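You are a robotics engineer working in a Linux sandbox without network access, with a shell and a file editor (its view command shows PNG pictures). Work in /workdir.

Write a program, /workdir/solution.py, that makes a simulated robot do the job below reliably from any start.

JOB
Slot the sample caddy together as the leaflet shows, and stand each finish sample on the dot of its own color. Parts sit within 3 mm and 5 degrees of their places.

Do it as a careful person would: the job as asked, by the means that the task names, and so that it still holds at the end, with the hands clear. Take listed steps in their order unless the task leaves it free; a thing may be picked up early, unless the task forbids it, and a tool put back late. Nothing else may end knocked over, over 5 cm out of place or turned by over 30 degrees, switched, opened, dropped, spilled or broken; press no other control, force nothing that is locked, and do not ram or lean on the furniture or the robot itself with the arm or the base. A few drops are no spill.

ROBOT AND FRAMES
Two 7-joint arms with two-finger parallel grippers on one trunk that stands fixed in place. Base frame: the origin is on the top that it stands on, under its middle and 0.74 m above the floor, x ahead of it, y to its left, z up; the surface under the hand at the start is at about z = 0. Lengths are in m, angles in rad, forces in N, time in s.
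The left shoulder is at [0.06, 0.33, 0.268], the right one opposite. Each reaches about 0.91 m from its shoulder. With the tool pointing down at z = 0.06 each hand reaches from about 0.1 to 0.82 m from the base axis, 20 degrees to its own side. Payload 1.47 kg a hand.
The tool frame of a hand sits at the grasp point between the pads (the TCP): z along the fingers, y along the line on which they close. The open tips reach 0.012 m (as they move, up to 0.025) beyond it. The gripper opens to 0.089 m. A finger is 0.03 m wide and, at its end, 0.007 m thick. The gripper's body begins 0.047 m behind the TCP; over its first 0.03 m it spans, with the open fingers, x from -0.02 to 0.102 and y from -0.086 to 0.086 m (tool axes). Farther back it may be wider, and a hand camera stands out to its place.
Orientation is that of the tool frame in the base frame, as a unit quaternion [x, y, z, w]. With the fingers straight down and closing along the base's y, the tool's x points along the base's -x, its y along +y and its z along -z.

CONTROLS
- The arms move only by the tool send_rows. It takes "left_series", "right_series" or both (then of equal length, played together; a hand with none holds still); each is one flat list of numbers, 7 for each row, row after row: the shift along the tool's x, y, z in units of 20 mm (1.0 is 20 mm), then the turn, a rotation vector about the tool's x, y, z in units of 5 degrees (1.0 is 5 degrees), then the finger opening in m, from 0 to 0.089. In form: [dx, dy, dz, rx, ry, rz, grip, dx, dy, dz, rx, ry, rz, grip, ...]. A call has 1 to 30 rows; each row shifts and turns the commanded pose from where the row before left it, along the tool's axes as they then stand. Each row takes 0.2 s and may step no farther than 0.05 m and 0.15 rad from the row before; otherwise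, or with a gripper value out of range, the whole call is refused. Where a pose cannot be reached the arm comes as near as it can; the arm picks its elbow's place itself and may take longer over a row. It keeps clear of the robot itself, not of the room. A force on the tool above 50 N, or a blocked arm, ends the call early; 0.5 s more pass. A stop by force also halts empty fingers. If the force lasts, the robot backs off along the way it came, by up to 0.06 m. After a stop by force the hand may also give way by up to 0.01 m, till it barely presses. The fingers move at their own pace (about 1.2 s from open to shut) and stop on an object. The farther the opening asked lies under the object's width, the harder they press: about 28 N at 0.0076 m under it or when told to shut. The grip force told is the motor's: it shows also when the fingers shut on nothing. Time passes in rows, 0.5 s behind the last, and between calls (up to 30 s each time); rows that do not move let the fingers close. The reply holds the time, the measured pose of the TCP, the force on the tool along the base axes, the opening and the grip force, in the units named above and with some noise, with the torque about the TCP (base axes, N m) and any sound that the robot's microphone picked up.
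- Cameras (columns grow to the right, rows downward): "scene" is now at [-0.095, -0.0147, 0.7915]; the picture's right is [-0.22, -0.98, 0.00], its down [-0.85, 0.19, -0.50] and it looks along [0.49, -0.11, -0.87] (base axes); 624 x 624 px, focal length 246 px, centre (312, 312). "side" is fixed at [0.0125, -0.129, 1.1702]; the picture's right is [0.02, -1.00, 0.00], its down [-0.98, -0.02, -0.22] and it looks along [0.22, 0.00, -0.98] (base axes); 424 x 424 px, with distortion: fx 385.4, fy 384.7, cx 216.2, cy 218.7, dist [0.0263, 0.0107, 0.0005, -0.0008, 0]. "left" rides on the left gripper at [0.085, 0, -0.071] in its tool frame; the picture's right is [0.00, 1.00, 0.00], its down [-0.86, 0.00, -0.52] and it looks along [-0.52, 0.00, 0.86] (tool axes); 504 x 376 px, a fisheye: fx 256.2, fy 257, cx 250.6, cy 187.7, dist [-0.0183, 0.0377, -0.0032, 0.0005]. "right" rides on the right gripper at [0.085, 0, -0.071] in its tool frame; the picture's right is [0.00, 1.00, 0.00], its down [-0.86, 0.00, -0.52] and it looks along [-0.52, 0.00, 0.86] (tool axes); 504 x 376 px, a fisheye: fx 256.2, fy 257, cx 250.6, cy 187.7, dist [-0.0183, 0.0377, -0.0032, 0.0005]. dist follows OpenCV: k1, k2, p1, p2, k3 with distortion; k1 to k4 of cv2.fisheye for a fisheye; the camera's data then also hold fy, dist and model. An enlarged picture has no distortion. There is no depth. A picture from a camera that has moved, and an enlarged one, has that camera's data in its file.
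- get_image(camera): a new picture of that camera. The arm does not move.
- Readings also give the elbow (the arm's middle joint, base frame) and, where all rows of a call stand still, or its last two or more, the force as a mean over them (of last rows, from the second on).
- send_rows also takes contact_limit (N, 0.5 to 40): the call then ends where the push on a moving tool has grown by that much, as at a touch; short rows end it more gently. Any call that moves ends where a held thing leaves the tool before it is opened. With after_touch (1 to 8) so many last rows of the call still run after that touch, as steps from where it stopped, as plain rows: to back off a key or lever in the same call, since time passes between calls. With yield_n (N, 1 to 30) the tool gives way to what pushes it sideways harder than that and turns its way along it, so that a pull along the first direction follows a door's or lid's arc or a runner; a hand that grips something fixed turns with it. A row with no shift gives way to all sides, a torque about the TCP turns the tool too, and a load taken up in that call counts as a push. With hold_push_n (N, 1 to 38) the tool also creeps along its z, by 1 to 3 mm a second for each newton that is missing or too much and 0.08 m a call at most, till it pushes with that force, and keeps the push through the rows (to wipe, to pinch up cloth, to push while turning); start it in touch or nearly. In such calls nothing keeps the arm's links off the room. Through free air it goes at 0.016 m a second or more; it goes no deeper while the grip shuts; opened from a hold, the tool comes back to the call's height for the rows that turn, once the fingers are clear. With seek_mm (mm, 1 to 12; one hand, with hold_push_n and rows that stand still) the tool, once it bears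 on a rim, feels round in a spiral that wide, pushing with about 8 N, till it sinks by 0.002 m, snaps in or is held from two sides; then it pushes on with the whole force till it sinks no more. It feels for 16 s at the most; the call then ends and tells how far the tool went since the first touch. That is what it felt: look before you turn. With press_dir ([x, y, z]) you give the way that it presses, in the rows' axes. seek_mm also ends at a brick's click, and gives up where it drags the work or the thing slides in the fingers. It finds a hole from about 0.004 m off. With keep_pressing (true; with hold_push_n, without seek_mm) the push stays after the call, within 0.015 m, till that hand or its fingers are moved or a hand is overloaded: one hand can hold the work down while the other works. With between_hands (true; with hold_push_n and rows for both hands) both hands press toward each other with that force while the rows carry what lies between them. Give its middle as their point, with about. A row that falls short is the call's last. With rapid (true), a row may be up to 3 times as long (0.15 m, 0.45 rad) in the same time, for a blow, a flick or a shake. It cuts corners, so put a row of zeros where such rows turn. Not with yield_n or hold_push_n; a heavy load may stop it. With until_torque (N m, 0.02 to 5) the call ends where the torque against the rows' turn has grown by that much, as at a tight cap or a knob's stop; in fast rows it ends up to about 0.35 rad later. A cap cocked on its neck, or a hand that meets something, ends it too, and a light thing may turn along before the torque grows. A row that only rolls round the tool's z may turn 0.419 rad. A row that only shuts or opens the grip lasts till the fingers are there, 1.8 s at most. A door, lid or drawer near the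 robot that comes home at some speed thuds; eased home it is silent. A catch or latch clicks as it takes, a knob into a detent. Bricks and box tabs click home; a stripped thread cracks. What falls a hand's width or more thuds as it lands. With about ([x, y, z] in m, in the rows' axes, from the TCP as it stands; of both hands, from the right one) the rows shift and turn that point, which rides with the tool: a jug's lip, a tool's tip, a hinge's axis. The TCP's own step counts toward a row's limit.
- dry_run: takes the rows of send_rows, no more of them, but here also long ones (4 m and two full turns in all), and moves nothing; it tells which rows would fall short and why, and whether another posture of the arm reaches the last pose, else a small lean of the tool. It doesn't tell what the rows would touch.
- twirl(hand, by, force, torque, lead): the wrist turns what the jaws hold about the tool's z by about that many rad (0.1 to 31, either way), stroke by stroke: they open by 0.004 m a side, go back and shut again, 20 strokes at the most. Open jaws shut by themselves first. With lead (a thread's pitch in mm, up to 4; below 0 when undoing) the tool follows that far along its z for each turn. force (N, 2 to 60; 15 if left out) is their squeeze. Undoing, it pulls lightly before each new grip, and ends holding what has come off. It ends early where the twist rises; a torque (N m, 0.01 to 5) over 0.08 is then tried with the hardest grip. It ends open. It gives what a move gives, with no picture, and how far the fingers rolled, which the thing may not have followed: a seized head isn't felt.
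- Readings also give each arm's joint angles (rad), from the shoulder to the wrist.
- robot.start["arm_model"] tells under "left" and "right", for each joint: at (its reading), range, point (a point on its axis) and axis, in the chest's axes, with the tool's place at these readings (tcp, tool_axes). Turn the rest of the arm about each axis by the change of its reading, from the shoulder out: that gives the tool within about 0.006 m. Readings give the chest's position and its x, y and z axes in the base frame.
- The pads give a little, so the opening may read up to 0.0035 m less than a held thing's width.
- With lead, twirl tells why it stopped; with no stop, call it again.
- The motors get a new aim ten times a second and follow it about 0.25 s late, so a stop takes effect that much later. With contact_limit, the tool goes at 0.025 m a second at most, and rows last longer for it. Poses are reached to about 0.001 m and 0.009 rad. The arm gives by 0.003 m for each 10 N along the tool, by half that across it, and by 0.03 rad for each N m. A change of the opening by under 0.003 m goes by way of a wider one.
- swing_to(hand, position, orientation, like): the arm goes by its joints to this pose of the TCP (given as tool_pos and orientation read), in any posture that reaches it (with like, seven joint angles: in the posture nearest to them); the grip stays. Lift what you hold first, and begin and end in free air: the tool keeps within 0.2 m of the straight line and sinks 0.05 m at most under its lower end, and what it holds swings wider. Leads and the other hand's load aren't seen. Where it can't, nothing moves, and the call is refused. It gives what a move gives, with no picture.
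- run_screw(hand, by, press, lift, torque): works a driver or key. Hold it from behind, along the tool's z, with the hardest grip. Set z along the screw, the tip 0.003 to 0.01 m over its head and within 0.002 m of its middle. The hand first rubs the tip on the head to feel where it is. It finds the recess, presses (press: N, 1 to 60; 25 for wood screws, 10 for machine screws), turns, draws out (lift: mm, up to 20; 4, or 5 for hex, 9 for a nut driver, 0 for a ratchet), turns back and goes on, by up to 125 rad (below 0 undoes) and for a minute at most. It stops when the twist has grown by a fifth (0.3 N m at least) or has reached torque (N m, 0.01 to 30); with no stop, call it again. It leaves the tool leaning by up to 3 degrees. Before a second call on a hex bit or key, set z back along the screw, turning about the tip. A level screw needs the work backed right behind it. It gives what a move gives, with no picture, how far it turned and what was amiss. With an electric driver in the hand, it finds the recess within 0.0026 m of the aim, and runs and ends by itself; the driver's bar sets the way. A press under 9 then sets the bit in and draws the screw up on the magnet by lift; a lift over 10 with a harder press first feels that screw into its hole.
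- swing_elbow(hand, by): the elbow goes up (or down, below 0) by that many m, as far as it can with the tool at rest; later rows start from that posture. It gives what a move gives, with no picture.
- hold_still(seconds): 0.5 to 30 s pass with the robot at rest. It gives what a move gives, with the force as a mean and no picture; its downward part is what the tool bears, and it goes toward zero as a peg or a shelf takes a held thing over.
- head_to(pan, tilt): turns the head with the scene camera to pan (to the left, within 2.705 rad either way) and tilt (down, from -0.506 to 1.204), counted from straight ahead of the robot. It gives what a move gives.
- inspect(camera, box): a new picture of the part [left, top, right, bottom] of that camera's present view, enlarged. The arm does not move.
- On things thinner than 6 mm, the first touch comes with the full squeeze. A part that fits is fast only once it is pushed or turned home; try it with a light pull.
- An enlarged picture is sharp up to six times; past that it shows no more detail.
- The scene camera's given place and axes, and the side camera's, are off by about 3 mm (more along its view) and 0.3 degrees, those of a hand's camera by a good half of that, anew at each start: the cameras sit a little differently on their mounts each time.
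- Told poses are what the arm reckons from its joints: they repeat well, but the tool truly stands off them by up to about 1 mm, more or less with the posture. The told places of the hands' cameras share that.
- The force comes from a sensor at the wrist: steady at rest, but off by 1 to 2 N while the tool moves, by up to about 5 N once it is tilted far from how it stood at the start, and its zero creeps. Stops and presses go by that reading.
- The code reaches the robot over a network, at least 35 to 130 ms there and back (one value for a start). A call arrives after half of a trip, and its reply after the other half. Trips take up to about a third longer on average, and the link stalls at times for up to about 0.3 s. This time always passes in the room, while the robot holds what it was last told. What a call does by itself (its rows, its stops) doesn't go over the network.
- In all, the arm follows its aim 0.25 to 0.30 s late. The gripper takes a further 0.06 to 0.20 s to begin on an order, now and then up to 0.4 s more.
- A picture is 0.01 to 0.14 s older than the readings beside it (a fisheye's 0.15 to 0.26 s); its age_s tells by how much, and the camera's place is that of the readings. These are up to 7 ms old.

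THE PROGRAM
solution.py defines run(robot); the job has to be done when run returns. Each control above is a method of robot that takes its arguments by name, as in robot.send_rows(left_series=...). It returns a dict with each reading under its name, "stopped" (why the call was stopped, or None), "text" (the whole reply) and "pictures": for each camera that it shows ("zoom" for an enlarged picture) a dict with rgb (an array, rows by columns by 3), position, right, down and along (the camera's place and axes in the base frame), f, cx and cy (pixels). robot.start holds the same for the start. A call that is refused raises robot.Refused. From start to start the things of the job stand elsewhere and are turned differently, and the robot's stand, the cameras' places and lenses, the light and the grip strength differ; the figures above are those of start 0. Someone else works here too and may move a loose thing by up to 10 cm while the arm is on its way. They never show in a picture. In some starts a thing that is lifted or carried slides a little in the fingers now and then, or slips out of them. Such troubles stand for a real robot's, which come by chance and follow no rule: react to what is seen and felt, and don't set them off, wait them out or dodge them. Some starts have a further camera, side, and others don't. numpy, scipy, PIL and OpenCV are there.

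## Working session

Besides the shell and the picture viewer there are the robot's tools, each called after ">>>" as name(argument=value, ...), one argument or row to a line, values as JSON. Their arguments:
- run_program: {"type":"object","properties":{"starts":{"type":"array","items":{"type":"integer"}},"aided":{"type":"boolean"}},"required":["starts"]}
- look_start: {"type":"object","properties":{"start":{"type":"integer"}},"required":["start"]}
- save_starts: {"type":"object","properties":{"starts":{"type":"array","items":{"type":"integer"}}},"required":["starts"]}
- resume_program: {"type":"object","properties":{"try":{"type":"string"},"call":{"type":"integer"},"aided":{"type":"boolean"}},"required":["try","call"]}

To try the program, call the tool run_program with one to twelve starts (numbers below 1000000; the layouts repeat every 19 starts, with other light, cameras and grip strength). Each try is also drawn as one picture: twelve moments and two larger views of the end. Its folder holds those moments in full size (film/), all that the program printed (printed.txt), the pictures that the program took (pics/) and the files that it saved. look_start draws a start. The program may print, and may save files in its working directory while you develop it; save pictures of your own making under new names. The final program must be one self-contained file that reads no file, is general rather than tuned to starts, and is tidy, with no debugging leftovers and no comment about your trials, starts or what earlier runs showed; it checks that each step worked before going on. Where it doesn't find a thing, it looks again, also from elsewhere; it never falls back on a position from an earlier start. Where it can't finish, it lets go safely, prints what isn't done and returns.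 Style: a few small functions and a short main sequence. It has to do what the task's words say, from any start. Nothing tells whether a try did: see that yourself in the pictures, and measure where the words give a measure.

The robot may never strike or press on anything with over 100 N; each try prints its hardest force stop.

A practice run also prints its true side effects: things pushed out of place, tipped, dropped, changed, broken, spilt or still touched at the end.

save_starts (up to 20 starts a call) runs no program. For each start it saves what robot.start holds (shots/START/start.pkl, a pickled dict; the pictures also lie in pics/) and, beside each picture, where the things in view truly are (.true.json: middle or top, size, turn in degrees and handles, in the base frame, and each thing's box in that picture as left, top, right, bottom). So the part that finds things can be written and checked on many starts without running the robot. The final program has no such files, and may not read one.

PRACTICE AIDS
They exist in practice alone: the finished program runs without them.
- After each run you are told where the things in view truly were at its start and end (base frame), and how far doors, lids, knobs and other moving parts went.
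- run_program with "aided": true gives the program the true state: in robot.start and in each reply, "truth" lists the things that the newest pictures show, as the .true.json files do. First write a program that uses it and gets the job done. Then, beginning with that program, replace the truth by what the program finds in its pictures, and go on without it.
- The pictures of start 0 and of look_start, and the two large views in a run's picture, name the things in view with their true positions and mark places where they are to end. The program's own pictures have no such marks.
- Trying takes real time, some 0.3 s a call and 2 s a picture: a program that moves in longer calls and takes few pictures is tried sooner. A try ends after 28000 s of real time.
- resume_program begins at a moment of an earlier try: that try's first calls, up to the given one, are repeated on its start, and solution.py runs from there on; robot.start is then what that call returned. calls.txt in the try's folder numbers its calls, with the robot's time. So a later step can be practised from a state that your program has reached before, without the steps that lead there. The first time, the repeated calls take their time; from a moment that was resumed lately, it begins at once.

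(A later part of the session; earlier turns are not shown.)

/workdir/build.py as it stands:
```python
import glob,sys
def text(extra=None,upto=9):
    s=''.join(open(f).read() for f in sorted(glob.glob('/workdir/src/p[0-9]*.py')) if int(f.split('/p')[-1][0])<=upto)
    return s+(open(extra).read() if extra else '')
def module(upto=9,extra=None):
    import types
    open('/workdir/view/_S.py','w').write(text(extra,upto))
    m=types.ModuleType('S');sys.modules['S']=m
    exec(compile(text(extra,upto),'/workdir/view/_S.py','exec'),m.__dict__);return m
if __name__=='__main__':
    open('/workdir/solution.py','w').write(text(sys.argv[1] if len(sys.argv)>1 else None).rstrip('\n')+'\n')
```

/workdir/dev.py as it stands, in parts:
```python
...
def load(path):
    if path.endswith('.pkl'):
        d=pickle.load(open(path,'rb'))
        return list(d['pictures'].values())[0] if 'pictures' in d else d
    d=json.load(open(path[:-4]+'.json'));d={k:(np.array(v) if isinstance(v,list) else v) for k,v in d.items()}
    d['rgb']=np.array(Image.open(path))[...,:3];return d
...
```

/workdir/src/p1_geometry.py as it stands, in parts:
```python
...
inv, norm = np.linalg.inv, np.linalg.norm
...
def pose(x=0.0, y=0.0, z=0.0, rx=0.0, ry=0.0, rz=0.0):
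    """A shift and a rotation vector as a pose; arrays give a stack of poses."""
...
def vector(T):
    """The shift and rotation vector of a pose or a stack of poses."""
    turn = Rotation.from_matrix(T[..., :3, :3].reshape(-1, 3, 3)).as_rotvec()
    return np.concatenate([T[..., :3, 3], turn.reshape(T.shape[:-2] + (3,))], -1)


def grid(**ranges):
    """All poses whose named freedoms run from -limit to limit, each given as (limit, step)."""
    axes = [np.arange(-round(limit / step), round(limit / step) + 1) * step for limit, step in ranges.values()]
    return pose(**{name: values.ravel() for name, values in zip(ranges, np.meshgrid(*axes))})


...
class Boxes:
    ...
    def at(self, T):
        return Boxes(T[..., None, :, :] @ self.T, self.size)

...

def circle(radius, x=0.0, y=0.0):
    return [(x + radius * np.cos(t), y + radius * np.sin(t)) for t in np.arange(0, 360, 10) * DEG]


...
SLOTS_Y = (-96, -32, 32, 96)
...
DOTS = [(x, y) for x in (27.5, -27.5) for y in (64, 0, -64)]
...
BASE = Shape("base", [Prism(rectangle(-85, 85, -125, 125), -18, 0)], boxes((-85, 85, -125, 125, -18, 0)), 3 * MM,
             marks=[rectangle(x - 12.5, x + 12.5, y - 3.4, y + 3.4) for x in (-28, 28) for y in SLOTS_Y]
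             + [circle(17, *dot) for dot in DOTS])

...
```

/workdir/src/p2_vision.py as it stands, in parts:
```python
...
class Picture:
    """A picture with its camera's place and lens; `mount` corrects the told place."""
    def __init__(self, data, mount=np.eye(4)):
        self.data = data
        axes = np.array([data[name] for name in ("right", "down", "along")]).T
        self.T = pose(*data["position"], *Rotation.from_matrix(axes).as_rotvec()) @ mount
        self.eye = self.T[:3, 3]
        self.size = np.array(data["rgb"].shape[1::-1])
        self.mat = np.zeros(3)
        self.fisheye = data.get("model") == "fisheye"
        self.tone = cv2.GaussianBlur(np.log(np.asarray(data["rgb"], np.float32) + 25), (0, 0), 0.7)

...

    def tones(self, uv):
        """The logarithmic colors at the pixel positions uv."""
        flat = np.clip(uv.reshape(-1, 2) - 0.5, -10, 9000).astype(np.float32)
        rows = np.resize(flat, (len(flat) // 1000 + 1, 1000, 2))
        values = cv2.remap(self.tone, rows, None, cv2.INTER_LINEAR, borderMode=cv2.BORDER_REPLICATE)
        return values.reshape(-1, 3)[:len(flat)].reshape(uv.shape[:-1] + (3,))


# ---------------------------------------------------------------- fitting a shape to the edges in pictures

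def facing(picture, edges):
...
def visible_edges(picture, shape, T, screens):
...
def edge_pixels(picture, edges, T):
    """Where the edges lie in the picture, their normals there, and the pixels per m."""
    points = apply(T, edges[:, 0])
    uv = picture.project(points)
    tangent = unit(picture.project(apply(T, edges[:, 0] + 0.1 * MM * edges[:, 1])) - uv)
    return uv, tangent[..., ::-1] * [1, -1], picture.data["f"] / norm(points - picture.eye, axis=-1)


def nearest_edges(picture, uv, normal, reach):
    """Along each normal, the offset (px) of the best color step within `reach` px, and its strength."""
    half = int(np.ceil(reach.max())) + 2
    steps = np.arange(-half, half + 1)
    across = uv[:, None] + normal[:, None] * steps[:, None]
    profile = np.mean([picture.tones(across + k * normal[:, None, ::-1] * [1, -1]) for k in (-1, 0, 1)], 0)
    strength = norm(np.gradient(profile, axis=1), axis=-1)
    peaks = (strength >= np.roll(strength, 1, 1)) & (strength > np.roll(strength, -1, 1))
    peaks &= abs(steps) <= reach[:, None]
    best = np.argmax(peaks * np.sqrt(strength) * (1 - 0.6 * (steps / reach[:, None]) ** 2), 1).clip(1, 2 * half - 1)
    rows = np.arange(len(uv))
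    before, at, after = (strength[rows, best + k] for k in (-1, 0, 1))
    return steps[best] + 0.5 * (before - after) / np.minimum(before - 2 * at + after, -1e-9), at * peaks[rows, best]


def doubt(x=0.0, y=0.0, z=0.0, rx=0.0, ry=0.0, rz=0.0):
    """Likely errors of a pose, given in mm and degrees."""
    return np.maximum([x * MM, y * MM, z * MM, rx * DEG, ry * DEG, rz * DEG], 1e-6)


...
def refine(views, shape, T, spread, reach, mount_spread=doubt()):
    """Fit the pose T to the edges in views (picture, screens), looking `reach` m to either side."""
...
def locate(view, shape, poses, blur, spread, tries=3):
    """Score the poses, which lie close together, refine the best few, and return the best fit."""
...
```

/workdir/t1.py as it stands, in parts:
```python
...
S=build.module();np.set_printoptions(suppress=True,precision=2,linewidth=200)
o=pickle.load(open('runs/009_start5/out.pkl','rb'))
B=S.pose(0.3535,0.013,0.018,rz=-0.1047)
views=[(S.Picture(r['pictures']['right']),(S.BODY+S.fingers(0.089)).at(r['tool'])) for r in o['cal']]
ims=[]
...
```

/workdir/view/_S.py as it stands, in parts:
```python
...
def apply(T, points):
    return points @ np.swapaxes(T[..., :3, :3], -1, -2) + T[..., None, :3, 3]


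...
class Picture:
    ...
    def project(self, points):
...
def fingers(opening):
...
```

View /workdir/view/a.png

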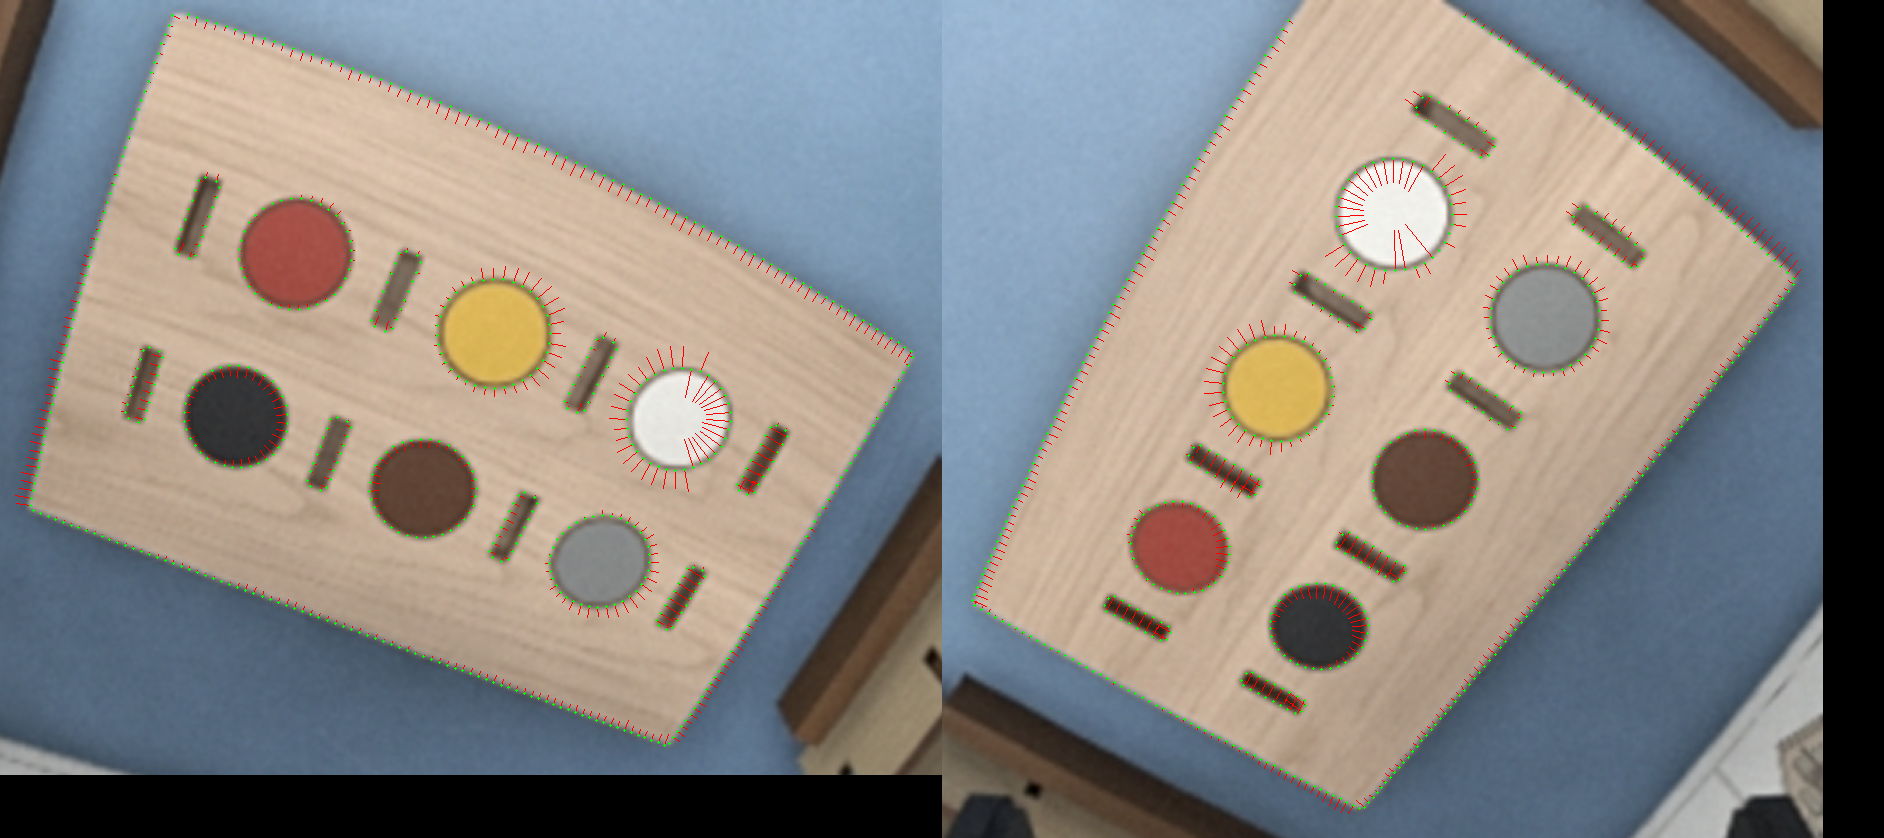

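```bash
cd /workdir && python3 - <<'EOF'
s=open('src/p2_vision.py').read()
s=s.replace('''        self.tone = cv2.GaussianBlur(np.log(np.asarray(data["rgb"], np.float32) + 25), (0, 0), 0.7)''','''        self.rgb = cv2.GaussianBlur(np.asarray(data["rgb"], np.float32) + 25, (0, 0), 0.6)''')
s=s.replace('''    def tones(self, uv):
        """The logarithmic colors at the pixel positions uv."""''','''    def colors(self, uv):
        """The colors at the pixel positions uv.""" ''')
s=s.replace('cv2.remap(self.tone,','cv2.remap(self.rgb,')
s=s.replace('''uv.shape[:-1] + (3,))
''','''uv.shape[:-1] + (3,))

    def tones(self, uv):
        return np.log(self.colors(uv))
''').replace('uv.""" \n','uv."""\n')
s=s.replace("np.mean([picture.tones(across","np.mean([picture.colors(across")
s=s.replace("norm(np.gradient(profile, axis=1), axis=-1)","norm(np.gradient(profile, axis=1) / profile.mean(1, keepdims=True), axis=-1)")
open('src/p2_vision.py','w').write(s)
s=open('src/p1_geometry.py').read()
s=s.replace('''for y in SLOTS_Y]
             + [circle(17, *dot) for dot in DOTS])''','''for y in SLOTS_Y])''')
s=s.replace('''def circle(radius, x=0.0, y=0.0):
    return [(x + radius * np.cos(t), y + radius * np.sin(t)) for t''','''def circle(radius):
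    return [(radius * np.cos(t), radius * np.sin(t)) for t''')
open('src/p1_geometry.py','w').write(s)
EOF
cat > t2.py <<'EOF'
import build,pickle,numpy as np,time,cv2
from dev import *
S=build.module();np.set_printoptions(suppress=True,precision=2,linewidth=200)
o=pickle.load(open('runs/009_start5/out.pkl','rb'))
K=np.array([1e3]*3+[57.3]*3)
B=S.pose(0.3535,0.013,0.018,rz=-0.1047)
for gam in (1,2.2):
  def P(r,m=np.eye(4)):
    d=dict(r['pictures']['right']);d['rgb']=255*(d['rgb']/255.)**gam;return S.Picture(d,m)
  views=[(P(r),(S.BODY+S.fingers(0.089)).at(r['tool'])) for r in o['cal']]
  for v in views:
    f=S.locate(v,S.BASE,B@S.grid(x=(0.008,0.002),y=(0.008,0.002)),0.002,S.doubt(5,5,5,1,1,1))
    p=v[0];e=S.visible_edges(p,S.BASE,f.T,v[1]);uv,n,s=S.edge_pixels(p,e,f.T);m,st=S.nearest_edges(p,uv,n,np.full(len(uv),2.0))
    slot=(e[:,2]*e[:,3]).sum(1)>0.99;lon=slot&(abs(e[:,1,0])>0.9)
    print(gam,S.vector(f.T)*K,round(f.share,2),'slot',m[lon].mean().round(2),m[lon].std().round(2),m[slot&~lon].mean().round(2),'outl',m[~slot].mean().round(2),m[~slot].std().round(2))
  for sel in ([0,1,2,3],[0,2],[1,3]):
    f=S.refine([views[k] for k in sel],S.BASE,B,S.doubt(5,5,0,0.1,0.1,1),0.005,S.doubt(2,2,4,0.2,0.2,0.2));print(sel,S.vector(f.T)*K,S.vector(f.mount)*K,round(f.share,2))
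EOF
python3 t2.py; python3 t1.py
```

```text
1 [350.96  11.15  18.92  -0.2    0.86  -5.91] 1.0 slot 0.07 0.26 -0.08 outl 0.07 0.31
1 [348.94  13.01  17.32  -0.63   0.83  -6.11] 1.0 slot 0.1 0.32 -0.05 outl 0.11 0.37
1 [349.25  14.26  17.87  -0.54  -0.59  -5.8 ] 1.0 slot 0.08 0.24 -0.11 outl 0.03 0.25
1 [350.34  12.43  17.88   0.2   -0.63  -5.99] 1.0 slot 0.08 0.3 -0.09 outl 0.09 0.3
[0, 1, 2, 3] [349.93  12.69  18.    -0.13  -0.06  -5.89] [ 1.2  -0.79  0.41 -0.19 -0.   -0.  ] 0.93
[0, 2] [350.3   12.64  18.    -0.13  -0.01  -5.83] [ 2.94 -2.   -0.12 -0.36 -0.22 -0.18] 1.0
[1, 3] [349.55  12.74  18.    -0.05   0.03  -6.01] [-1.38  1.14  0.13  0.09  0.37  0.25] 1.0
2.2 [351.05  11.16  18.6   -0.21   0.99  -5.91] 1.0 slot -0.12 0.29 -0.3 outl 0.09 0.32
2.2 [348.97  12.94  16.96  -0.64   0.96  -6.12] 1.0 slot -0.14 0.34 -0.31 outl 0.15 0.39
2.2 [349.    14.25  17.5   -0.55  -0.71  -5.79] 1.0 slot -0.14 0.27 -0.36 outl 0.07 0.25
2.2 [350.18  12.5   17.53   0.19  -0.77  -6.  ] 1.0 slot -0.14 0.32 -0.34 outl 0.13 0.33
[0, 1, 2, 3] [349.96  12.68  18.    -0.13  -0.05  -5.89] [ 1.19 -0.81  0.08 -0.22 -0.   -0.  ] 0.88
[0, 2] [350.23  12.64  18.    -0.13  -0.01  -5.83] [ 3.12 -2.2  -0.55 -0.41 -0.25 -0.19] 1.0
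[1, 3] [352.17  12.39  18.    -0.06  -0.07  -5.97] [-2.89 -0.22 -0.48  0.08  0.23  0.19] 0.88
```

View /workdir/view/a.png

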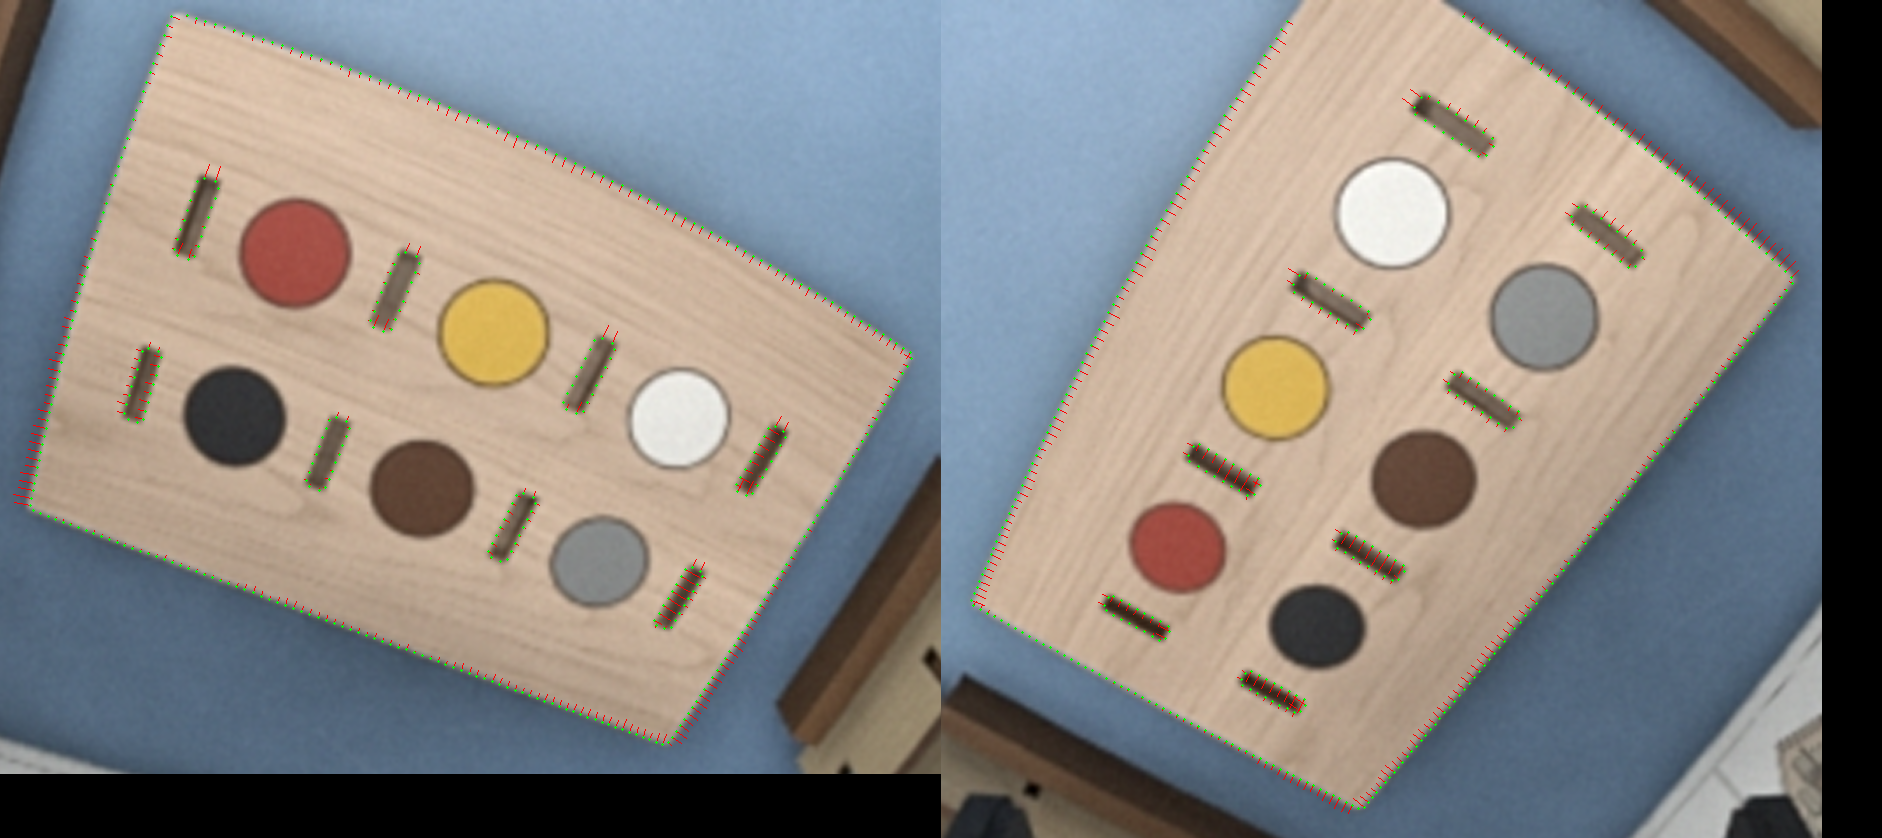

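```bash
cd /workdir && cat > t2.py <<'EOF'
import build,pickle,numpy as np,time,cv2
from dev import *
from scipy.optimize import least_squares
S=build.module();np.set_printoptions(suppress=True,precision=3,linewidth=200)
o=pickle.load(open('runs/009_start5/out.pkl','rb'))
K=np.array([1e3]*3+[57.3]*3)
B=S.pose(0.350,0.013,0.018,rz=-0.1047)
def study(datas):
  obs=[]
  for d,scr in datas:
    p=S.Picture(d);v=(p,scr)
    f=S.locate(v,S.BASE,B@S.grid(x=(0.008,0.002),y=(0.008,0.002)),0.002,S.doubt(5,5,5,1,1,1))
    e=S.visible_edges(p,S.BASE,f.T,v[1]);uv,n,s=S.edge_pixels(p,e,f.T);m,st=S.nearest_edges(p,uv,n,np.full(len(uv),2.0))
    k=st>0.05;obs.append((d,f.T,e[k],(uv+n*m[:,None])[k],n[k]))
  d0=datas[0][0];print({k:d0[k] for k in('f','fy','cx','cy','dist')})
  def res(x,use):
    a=np.zeros(12);a[use]=x[:len(use)];out=[]
    for i,(d,T,e,uv,n) in enumerate(obs):
        d=dict(d);d['rgb']=d['rgb'][:2,:2];d['f']+=a[0];d['fy']+=a[0]+a[1];d['cx']+=a[2];d['cy']+=a[3];d['dist']=d['dist']+[a[4],a[5],0,0]
        P=e[:,0].copy();slot=(e[:,2]*e[:,3]).sum(1)>0.99
        P[~slot,0]*=1+a[6]/85;P[~slot,1]*=1+a[7]/125;P[slot,0]+=np.sign(P[slot,0])*a[8]/1e3;P[slot,1]*=1+a[9]/96
        P[slot,0]+=np.sign(P[slot,0])*(abs(e[slot,0,0])-0.028)*a[10]/12.5
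        out.append(((S.Picture(d).project(S.apply(T@S.pose(*x[len(use)+6*i:][:6]/K),P))-uv)*n).sum(1))
    return np.concatenate(out)
  for use in([],[2,3],[0,1,2,3],[0,1,2,3,4],[7,8,9,10],[0,1,2,3,4,7,8,9,10]):
    r=least_squares(res,np.zeros(len(use)+6*len(obs)),args=(use,),loss='soft_l1',f_scale=0.3)
    print(use,r.x[:len(use)],'rms',r.fun.std().round(3),[ (S.vector(T@S.pose(*r.x[len(use)+6*i:][:6]/K))*K)[2:5].round(2).tolist() for i,(d,T,*_) in enumerate(obs)])
study([(r['pictures']['right'],(S.BODY+S.fingers(0.089)).at(r['tool'])) for r in o['cal']])
EOF
python3 t2.py; python3 -c "
import pickle
for i in (0,1,5,12): 
  s=pickle.load(open(f'/workdir/shots/{i}/start.pkl','rb'));print([{k:s['pictures'][c][k] for k in('f','fy','cx','cy','dist')} for c in('left','right')])"
```

```text
{'f': 256.2, 'fy': 257.0, 'cx': 250.6, 'cy': 187.7, 'dist': array([-0.018,  0.038, -0.003,  0.001])}
[] [] rms 0.318 [[18.9, -0.2, 0.96], [17.29, -0.66, 0.92], [17.97, -0.52, -0.69], [17.88, 0.2, -0.72]]
[2, 3] [ 2.493 -4.729] rms 0.314 [[20.94, -0.3, 0.21], [19.4, -1.63, 0.9], [20.28, -0.56, 0.2], [19.85, 1.16, -0.62]]
[0, 1, 2, 3] [ 9.513  0.701  2.262 -2.632] rms 0.301 [[10.3, -0.43, 0.6], [8.69, -1.09, 1.11], [9.35, -0.33, -0.25], [9.08, 0.67, -0.86]]
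[0, 1, 2, 3, 4] [80.533 31.753  2.097 -4.852 -0.2  ] rms 0.257 [[-49.72, -3.04, 7.4], [-53.98, 5.17, 4.72], [-54.09, 3.25, -6.64], [-54.12, -5.74, -4.04]]
[7, 8, 9, 10] [1.342 0.289 1.084 0.156] rms 0.133 [[16.73, -0.41, -0.11], [15.61, -0.26, 0.24], [15.74, -0.29, 0.28], [16.01, -0.12, 0.15]]
[0, 1, 2, 3, 4, 7, 8, 9, 10] [ 4.29   0.941  2.014  0.198 -0.01   1.345  0.291  1.083  0.155] rms 0.13 [[12.99, -0.92, 0.2], [11.81, -0.04, 0.72], [11.82, 0.26, 0.02], [12.05, -0.36, -0.34]]
[{'f': 256.2, 'fy': 257.0, 'cx': 250.6, 'cy': 187.7, 'dist': array([-0.0183,  0.0377, -0.0032,  0.0005])}, {'f': 256.2, 'fy': 257.0, 'cx': 250.6, 'cy': 187.7, 'dist': array([-0.0183,  0.0377, -0.0032,  0.0005])}]
[{'f': 256.2, 'fy': 257.0, 'cx': 250.6, 'cy': 187.7, 'dist': array([-0.0183,  0.0377, -0.0032,  0.0005])}, {'f': 256.2, 'fy': 257.0, 'cx': 250.6, 'cy': 187.7, 'dist': array([-0.0183,  0.0377, -0.0032,  0.0005])}]
[{'f': 256.2, 'fy': 257.0, 'cx': 250.6, 'cy': 187.7, 'dist': array([-0.0183,  0.0377, -0.0032,  0.0005])}, {'f': 256.2, 'fy': 257.0, 'cx': 250.6, 'cy': 187.7, 'dist': array([-0.0183,  0.0377, -0.0032,  0.0005])}]
[{'f': 256.2, 'fy': 257.0, 'cx': 250.6, 'cy': 187.7, 'dist': array([-0.0183,  0.0377, -0.0032,  0.0005])}, {'f': 256.2, 'fy': 257.0, 'cx': 250.6, 'cy': 187.7, 'dist': array([-0.0183,  0.0377, -0.0032,  0.0005])}]
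```

```bash
cd /workdir && cat build.py && cat src/p1_geometry.py
```

```text
import glob,sys
def text(extra=None,upto=9):
    s=''.join(open(f).read() for f in sorted(glob.glob('/workdir/src/p[0-9]*.py')) if int(f.split('/p')[-1][0])<=upto)
    return s+(open(extra).read() if extra else '')
def module(upto=9,extra=None):
    import types
    open('/workdir/view/_S.py','w').write(text(extra,upto))
    m=types.ModuleType('S');sys.modules['S']=m
    exec(compile(text(extra,upto),'/workdir/view/_S.py','exec'),m.__dict__);return m
if __name__=='__main__':
    open('/workdir/solution.py','w').write(text(sys.argv[1] if len(sys.argv)>1 else None).rstrip('\n')+'\n')
"""Slot the sample caddy together and stand each finish sample on the dot of its own color.

The scene camera finds the bench and the parts, a hand camera measures each part and its place
by fitting their edges, and a box model of the arms keeps every move clear of the room.
A pose is a 4 x 4 matrix in the robot's base frame; lengths are in m unless marked as mm.
"""
import itertools
from dataclasses import dataclass, field

import cv2
import numpy as np
from scipy import ndimage
from scipy.optimize import linear_sum_assignment
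from scipy.sparse.csgraph import dijkstra
from scipy.spatial.transform import Rotation

MM = 0.001
DEG = np.pi / 180
RANDOM = np.random.default_rng(0)
inv, norm = np.linalg.inv, np.linalg.norm


class Failed(Exception):
    """A step did not work."""


# ---------------------------------------------------------------- poses

def pose(x=0.0, y=0.0, z=0.0, rx=0.0, ry=0.0, rz=0.0):
    """A shift and a rotation vector as a pose; arrays give a stack of poses."""
    v = np.stack(np.broadcast_arrays(x, y, z, rx, ry, rz), -1).astype(float)
    T = np.tile(np.eye(4), v.shape[:-1] + (1, 1))
    T[..., :3, :3] = Rotation.from_rotvec(v[..., 3:].reshape(-1, 3)).as_matrix().reshape(v.shape[:-1] + (3, 3))
    T[..., :3, 3] = v[..., :3]
    return T


def vector(T):
    """The shift and rotation vector of a pose or a stack of poses."""
    turn = Rotation.from_matrix(T[..., :3, :3].reshape(-1, 3, 3)).as_rotvec()
    return np.concatenate([T[..., :3, 3], turn.reshape(T.shape[:-2] + (3,))], -1)


def grid(**ranges):
    """All poses whose named freedoms run from -limit to limit, each given as (limit, step)."""
    axes = [np.arange(-round(limit / step), round(limit / step) + 1) * step for limit, step in ranges.values()]
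    return pose(**{name: values.ravel() for name, values in zip(ranges, np.meshgrid(*axes))})


def apply(T, points):
    return points @ np.swapaxes(T[..., :3, :3], -1, -2) + T[..., None, :3, 3]


def unit(v):
    return v / np.maximum(norm(v, axis=-1, keepdims=True), 1e-12)


def heading(T):
    return np.arctan2(T[1, 0], T[0, 0])


def apart(A, B):
    return norm(A[..., :3, 3] - B[..., :3, 3], axis=-1)


# ---------------------------------------------------------------- boxes: what is in the way of an arm or of a view

@dataclass
class Boxes:
    """Rounded boxes: the poses of their middles, and rows of three half sizes and a radius."""
    T: np.ndarray
    size: np.ndarray

    def __getitem__(self, which):
        return Boxes(self.T[..., which, :, :], self.size[which])

    def __add__(self, other):
        return Boxes(np.concatenate([self.T, other.T], -3), np.vstack([self.size, other.size]))

    def at(self, T):
        return Boxes(T[..., None, :, :] @ self.T, self.size)

    def grown(self, by):
        return Boxes(self.T, self.size + [0, 0, 0, by])

    def lowest(self):
        return (self.T[..., 2, 3] - (abs(self.T[..., 2, :3]) * self.size[:, :3]).sum(-1) - self.size[:, 3]).min(-1)

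    def hide(self, eye, points):
        """Which points lie in or behind one of the boxes, seen from the eye."""
        rays, middles = points - eye, self.T[:, :3, 3] - eye
        aside = (middles ** 2).sum(1) - np.maximum(unit(rays) @ middles.T, 0) ** 2
        i, j = np.nonzero(aside < (norm(self.size[:, :3], axis=1) + self.size[:, 3]) ** 2)
        start, way = (np.einsum("nki,nk->ni", self.T[j, :3, :3], v) for v in (-middles[j], rays[i]))
        half = self.size[j, :3] + self.size[j, 3:]
        ends = (np.stack([-half, half]) - start) / (way + 1e-12)
        hit = (ends.min(0).max(1, initial=0) < ends.max(0).min(1, initial=1)) & (abs(start) > half).any(1)
        return np.bincount(i[hit], minlength=len(points)) > 0

    def gap(self, others, far=0.05):
        """For each of a stack of placings, at least how far these boxes are from the others."""
        local = apply(inv(others.T), self.T[:, None, :, :3, 3])
        rough = norm(np.maximum(abs(local) - others.size[:, None, :3], 0), axis=-1) - others.size[:, None, 3]
        row, j, i = np.nonzero(rough - norm(self.size[:, :3], axis=1) - self.size[:, 3] < far)
        other = np.broadcast_to(others.T, self.T.shape[:1] + others.T.shape[-3:])[row, j]
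        between, a, b, gaps = inv(self.T[row, i]) @ other, self.size[i], others.size[j], []
        for T, own, foreign in ((between, a, b), (inv(between), b, a)):
            clear = abs(T[:, :3, 3]) - own[:, :3] - (abs(T[:, :3, :3]) * foreign[:, None, :3]).sum(-1)
            gaps.append(norm(np.maximum(clear, 0), axis=1) + np.minimum(clear.max(1), 0))
        least = np.full(len(self.T), far)
        np.minimum.at(least, row, np.maximum(*gaps) - a[:, 3] - b[:, 3])
        return least


def boxes(*rows, radius=0.0):
    """Boxes from rows of x0, x1, y0, y1, z0, z1 in mm, the rounding included."""
    ends = np.reshape(rows, (-1, 3, 2)) * MM
    halves = np.maximum(np.ptp(ends, axis=2) / 2 - radius * MM, 0)
    return Boxes(pose(*ends.mean(2).T), np.c_[halves, np.full(len(ends), radius * MM)])


def beads(a, b, radius):
    """A row of balls from a to b (mm)."""
    middles = np.linspace(a, b, 1 + int(np.ceil(norm(np.subtract(a, b)) / radius)))
    return boxes(*np.repeat(middles, 2, 1) + np.tile([-radius, radius], 3), radius=radius)


def joined(several):
    return sum(several, boxes())


# ---------------------------------------------------------------- shapes of the parts

class Prism:
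    """An outline (mm) in the x-y plane of `frame`, drawn out along z from `low` to `high`."""

    def __init__(self, outline, low, high, frame=np.eye(4)):
        self.outline, self.low, self.high, self.frame = np.array(outline) * MM, low * MM, high * MM, frame

    def edges(self, step):
        """Rows of point, tangent and the normals of both faces."""
        sides = np.roll(self.outline, -1, 0) - self.outline
        normals = np.c_[unit(sides)[:, ::-1] * [1, -1], np.zeros(len(sides))]
        rows = []
        for i, (a, side) in enumerate(zip(self.outline, sides)):
            rows += line([*a, self.low], [*(a + side), self.low], normals[i], [0, 0, -1], step)
            rows += line([*a, self.high], [*(a + side), self.high], normals[i], [0, 0, 1], step)
            rows += line([*a, self.low], [*a, self.high], normals[i - 1], normals[i], step)
        return moved(np.array(rows), self.frame)

    def hides(self, T, eye, points):
        """Which points this solid, standing at T, hides from the eye."""
        into = inv(T @ self.frame)
        eye = apply(into, eye[None])[0]
        ray = apply(into, points) - eye
        ends = (np.array([self.low + 0.1 * MM, self.high - 0.1 * MM]) - eye[2]) / (ray[:, 2:] + 1e-12)
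        enter = np.maximum(ends.min(1), 0)[:, None]
        leave = np.minimum(ends.max(1), 1 - 0.8 * MM / norm(ray, axis=1))[:, None]
        corner = self.outline - eye[:2]
        side = np.roll(corner, -1, 0) - corner
        det = ray[:, :1] * side[:, 1] - ray[:, 1:2] * side[:, 0] + 1e-15
        along = (corner[:, 0] * side[:, 1] - corner[:, 1] * side[:, 0]) / det
        share = (corner[:, 0] * ray[:, 1:2] - corner[:, 1] * ray[:, :1]) / det
        crosses = (share >= 0) & (share < 1)
        through = (crosses & (along > enter) & (along < leave)).any(1)
        return (enter < leave)[:, 0] & (through | ((crosses & (along > leave)).sum(1) % 2 == 1))


def line(a, b, normal_a, normal_b, step):
    a, b = np.array(a), np.array(b)
    count = max(1, round(norm(b - a) / step))
    return [[a + (b - a) * (i + 0.5) / count, unit(b - a), normal_a, normal_b] for i in range(count)]


def moved(edges, T):
    out = edges @ np.swapaxes(T[..., None, :3, :3], -1, -2)
    out[..., 0, :] += T[..., None, :3, 3]
    return out


def rectangle(x0, x1, y0, y1):
    return [(x0, y0), (x1, y0), (x1, y1), (x0, y1)]


def circle(radius):
    return [(radius * np.cos(t), radius * np.sin(t)) for t in np.arange(0, 360, 10) * DEG]


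def mirrored(half):
    return half + [(-x, z) for x, z in reversed(half)]


def notch(x, mouth, way):
    """A chamfered notch in the edge at the height `mouth`, cut upward (way 1) or downward (-1)."""
    half = [(5.9, 0), (3.4, 2.5), (3.4, 25)]
    return [(x + way * side * dx, mouth + way * dz) for side, run in ((-1, half), (1, half[::-1])) for dx, dz in run]


@dataclass(eq=False)
class Shape:
    """A kind of thing: solids and marks for the cameras, boxes for the planner."""
    name: str
    solids: list
    boxes: Boxes
    step: float
    symmetry: int = 2
    marks: list = field(default_factory=list)

    def __post_init__(self):
        rows = [solid.edges(self.step) for solid in self.solids]
        for mark in self.marks:
            for a, b in zip(np.array(mark) * MM, np.roll(mark, -1, 0) * MM):
                rows.append(line([*a, 0], [*b, 0], [0, 0, 1], [0, 0, 1], self.step))
        self.edges = np.vstack(rows)
        self.top = self.edges[:, 0, 2].max()
        self.turns = pose(rz=np.arange(self.symmetry) * 2 * np.pi / self.symmetry)


UPRIGHT = pose(rx=np.pi / 2)
SLOTS_Y = (-96, -32, 32, 96)
SIDES_X = (55, -55)
DOTS = [(x, y) for x in (27.5, -27.5) for y in (64, 0, -64)]
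BASE_TOP = 18 * MM
COMB = notch(32, 0, 1) + notch(96, 0, 1) + [(110.5, 0), (113, 2.5), (113, 50)]
TABBED = [(16, 0), (16, -8), (18, -10), (38, -10), (40, -8), (40, 0), (72, 0), (72, 47.5), (69.5, 50)]

DIVIDER = Shape("short divider", [Prism(mirrored(TABBED + notch(55, 50, -1) + notch(0, 50, -1)[:3]), -3, 3, UPRIGHT)],
                boxes((-72, 72, -3, 3, -10, 50)), 1.5 * MM)
LONG_SIDE = Shape("long side", [Prism(mirrored(COMB), -3, 3, UPRIGHT)], boxes((-113, 113, -3, 3, 0, 50)), 1.5 * MM)
HANDLE = Shape("handle panel", [Prism(mirrored(COMB + [(78, 50), (58, 115), (51, 122), (40, 125)]), -3, 3, UPRIGHT)],
               boxes((-113, 113, -3, 3, 0, 50), (-78, 78, -3, 3, 50, 80), (-69, 69, -3, 3, 80, 100),
                     (-63, 63, -3, 3, 100, 113), (-59, 59, -3, 3, 113, 119), (-54, 54, -3, 3, 119, 125)), 1.5 * MM)
CLIP = Shape("corner clip", [Prism(rectangle(-11.5, 11.5, -11.5, 11.5), 0, 22)],
             boxes((-11.5, 11.5, -11.5, 11.5, 0, 22)), MM, 4)
SAMPLE = Shape("finish sample", [Prism(circle(22.5), 0, 80)], boxes((-21, 21, -21, 21, 0, 80)), 3 * MM, 12)
BASE = Shape("base", [Prism(rectangle(-85, 85, -125, 125), -18, 0)], boxes((-85, 85, -125, 125, -18, 0)), 3 * MM,
             marks=[rectangle(x - 12.5, x + 12.5, y - 3.4, y + 3.4) for x in (-28, 28) for y in SLOTS_Y])


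@dataclass(eq=False)
class Thing:
    """A thing of some shape at the pose T."""
    shape: Shape
    T: np.ndarray
    color: np.ndarray = None

    @property
    def boxes(self):
        return self.shape.boxes.at(self.T)


def filled_rack(name, length, width, boards):
    """A rack with boards (shape, y, z in mm) standing in it, as one shape; its first box is the rack's own."""
    held = [Thing(shape, pose(0, y * MM, z * MM)) for shape, y, z in boards]
    solids = [Prism(rectangle(-length, length, -width, width), 0, 24)] + [
        Prism(board.shape.solids[0].outline / MM, -3, 3, board.T @ UPRIGHT) for board in held]
    block = boxes((-length, length, -width, width, 0, 24))
    return Shape(name, solids, joined([block] + [board.boxes for board in held]), 3 * MM), held


RACKS = [filled_rack("divider rack", 60, 78, [(DIVIDER, y, 16) for y in (-60, -20, 20, 60)]),
         filled_rack("panel rack", 80, 63, [(LONG_SIDE, 45, 6), (LONG_SIDE, 0, 6), (HANDLE, -45, 6)])]
```

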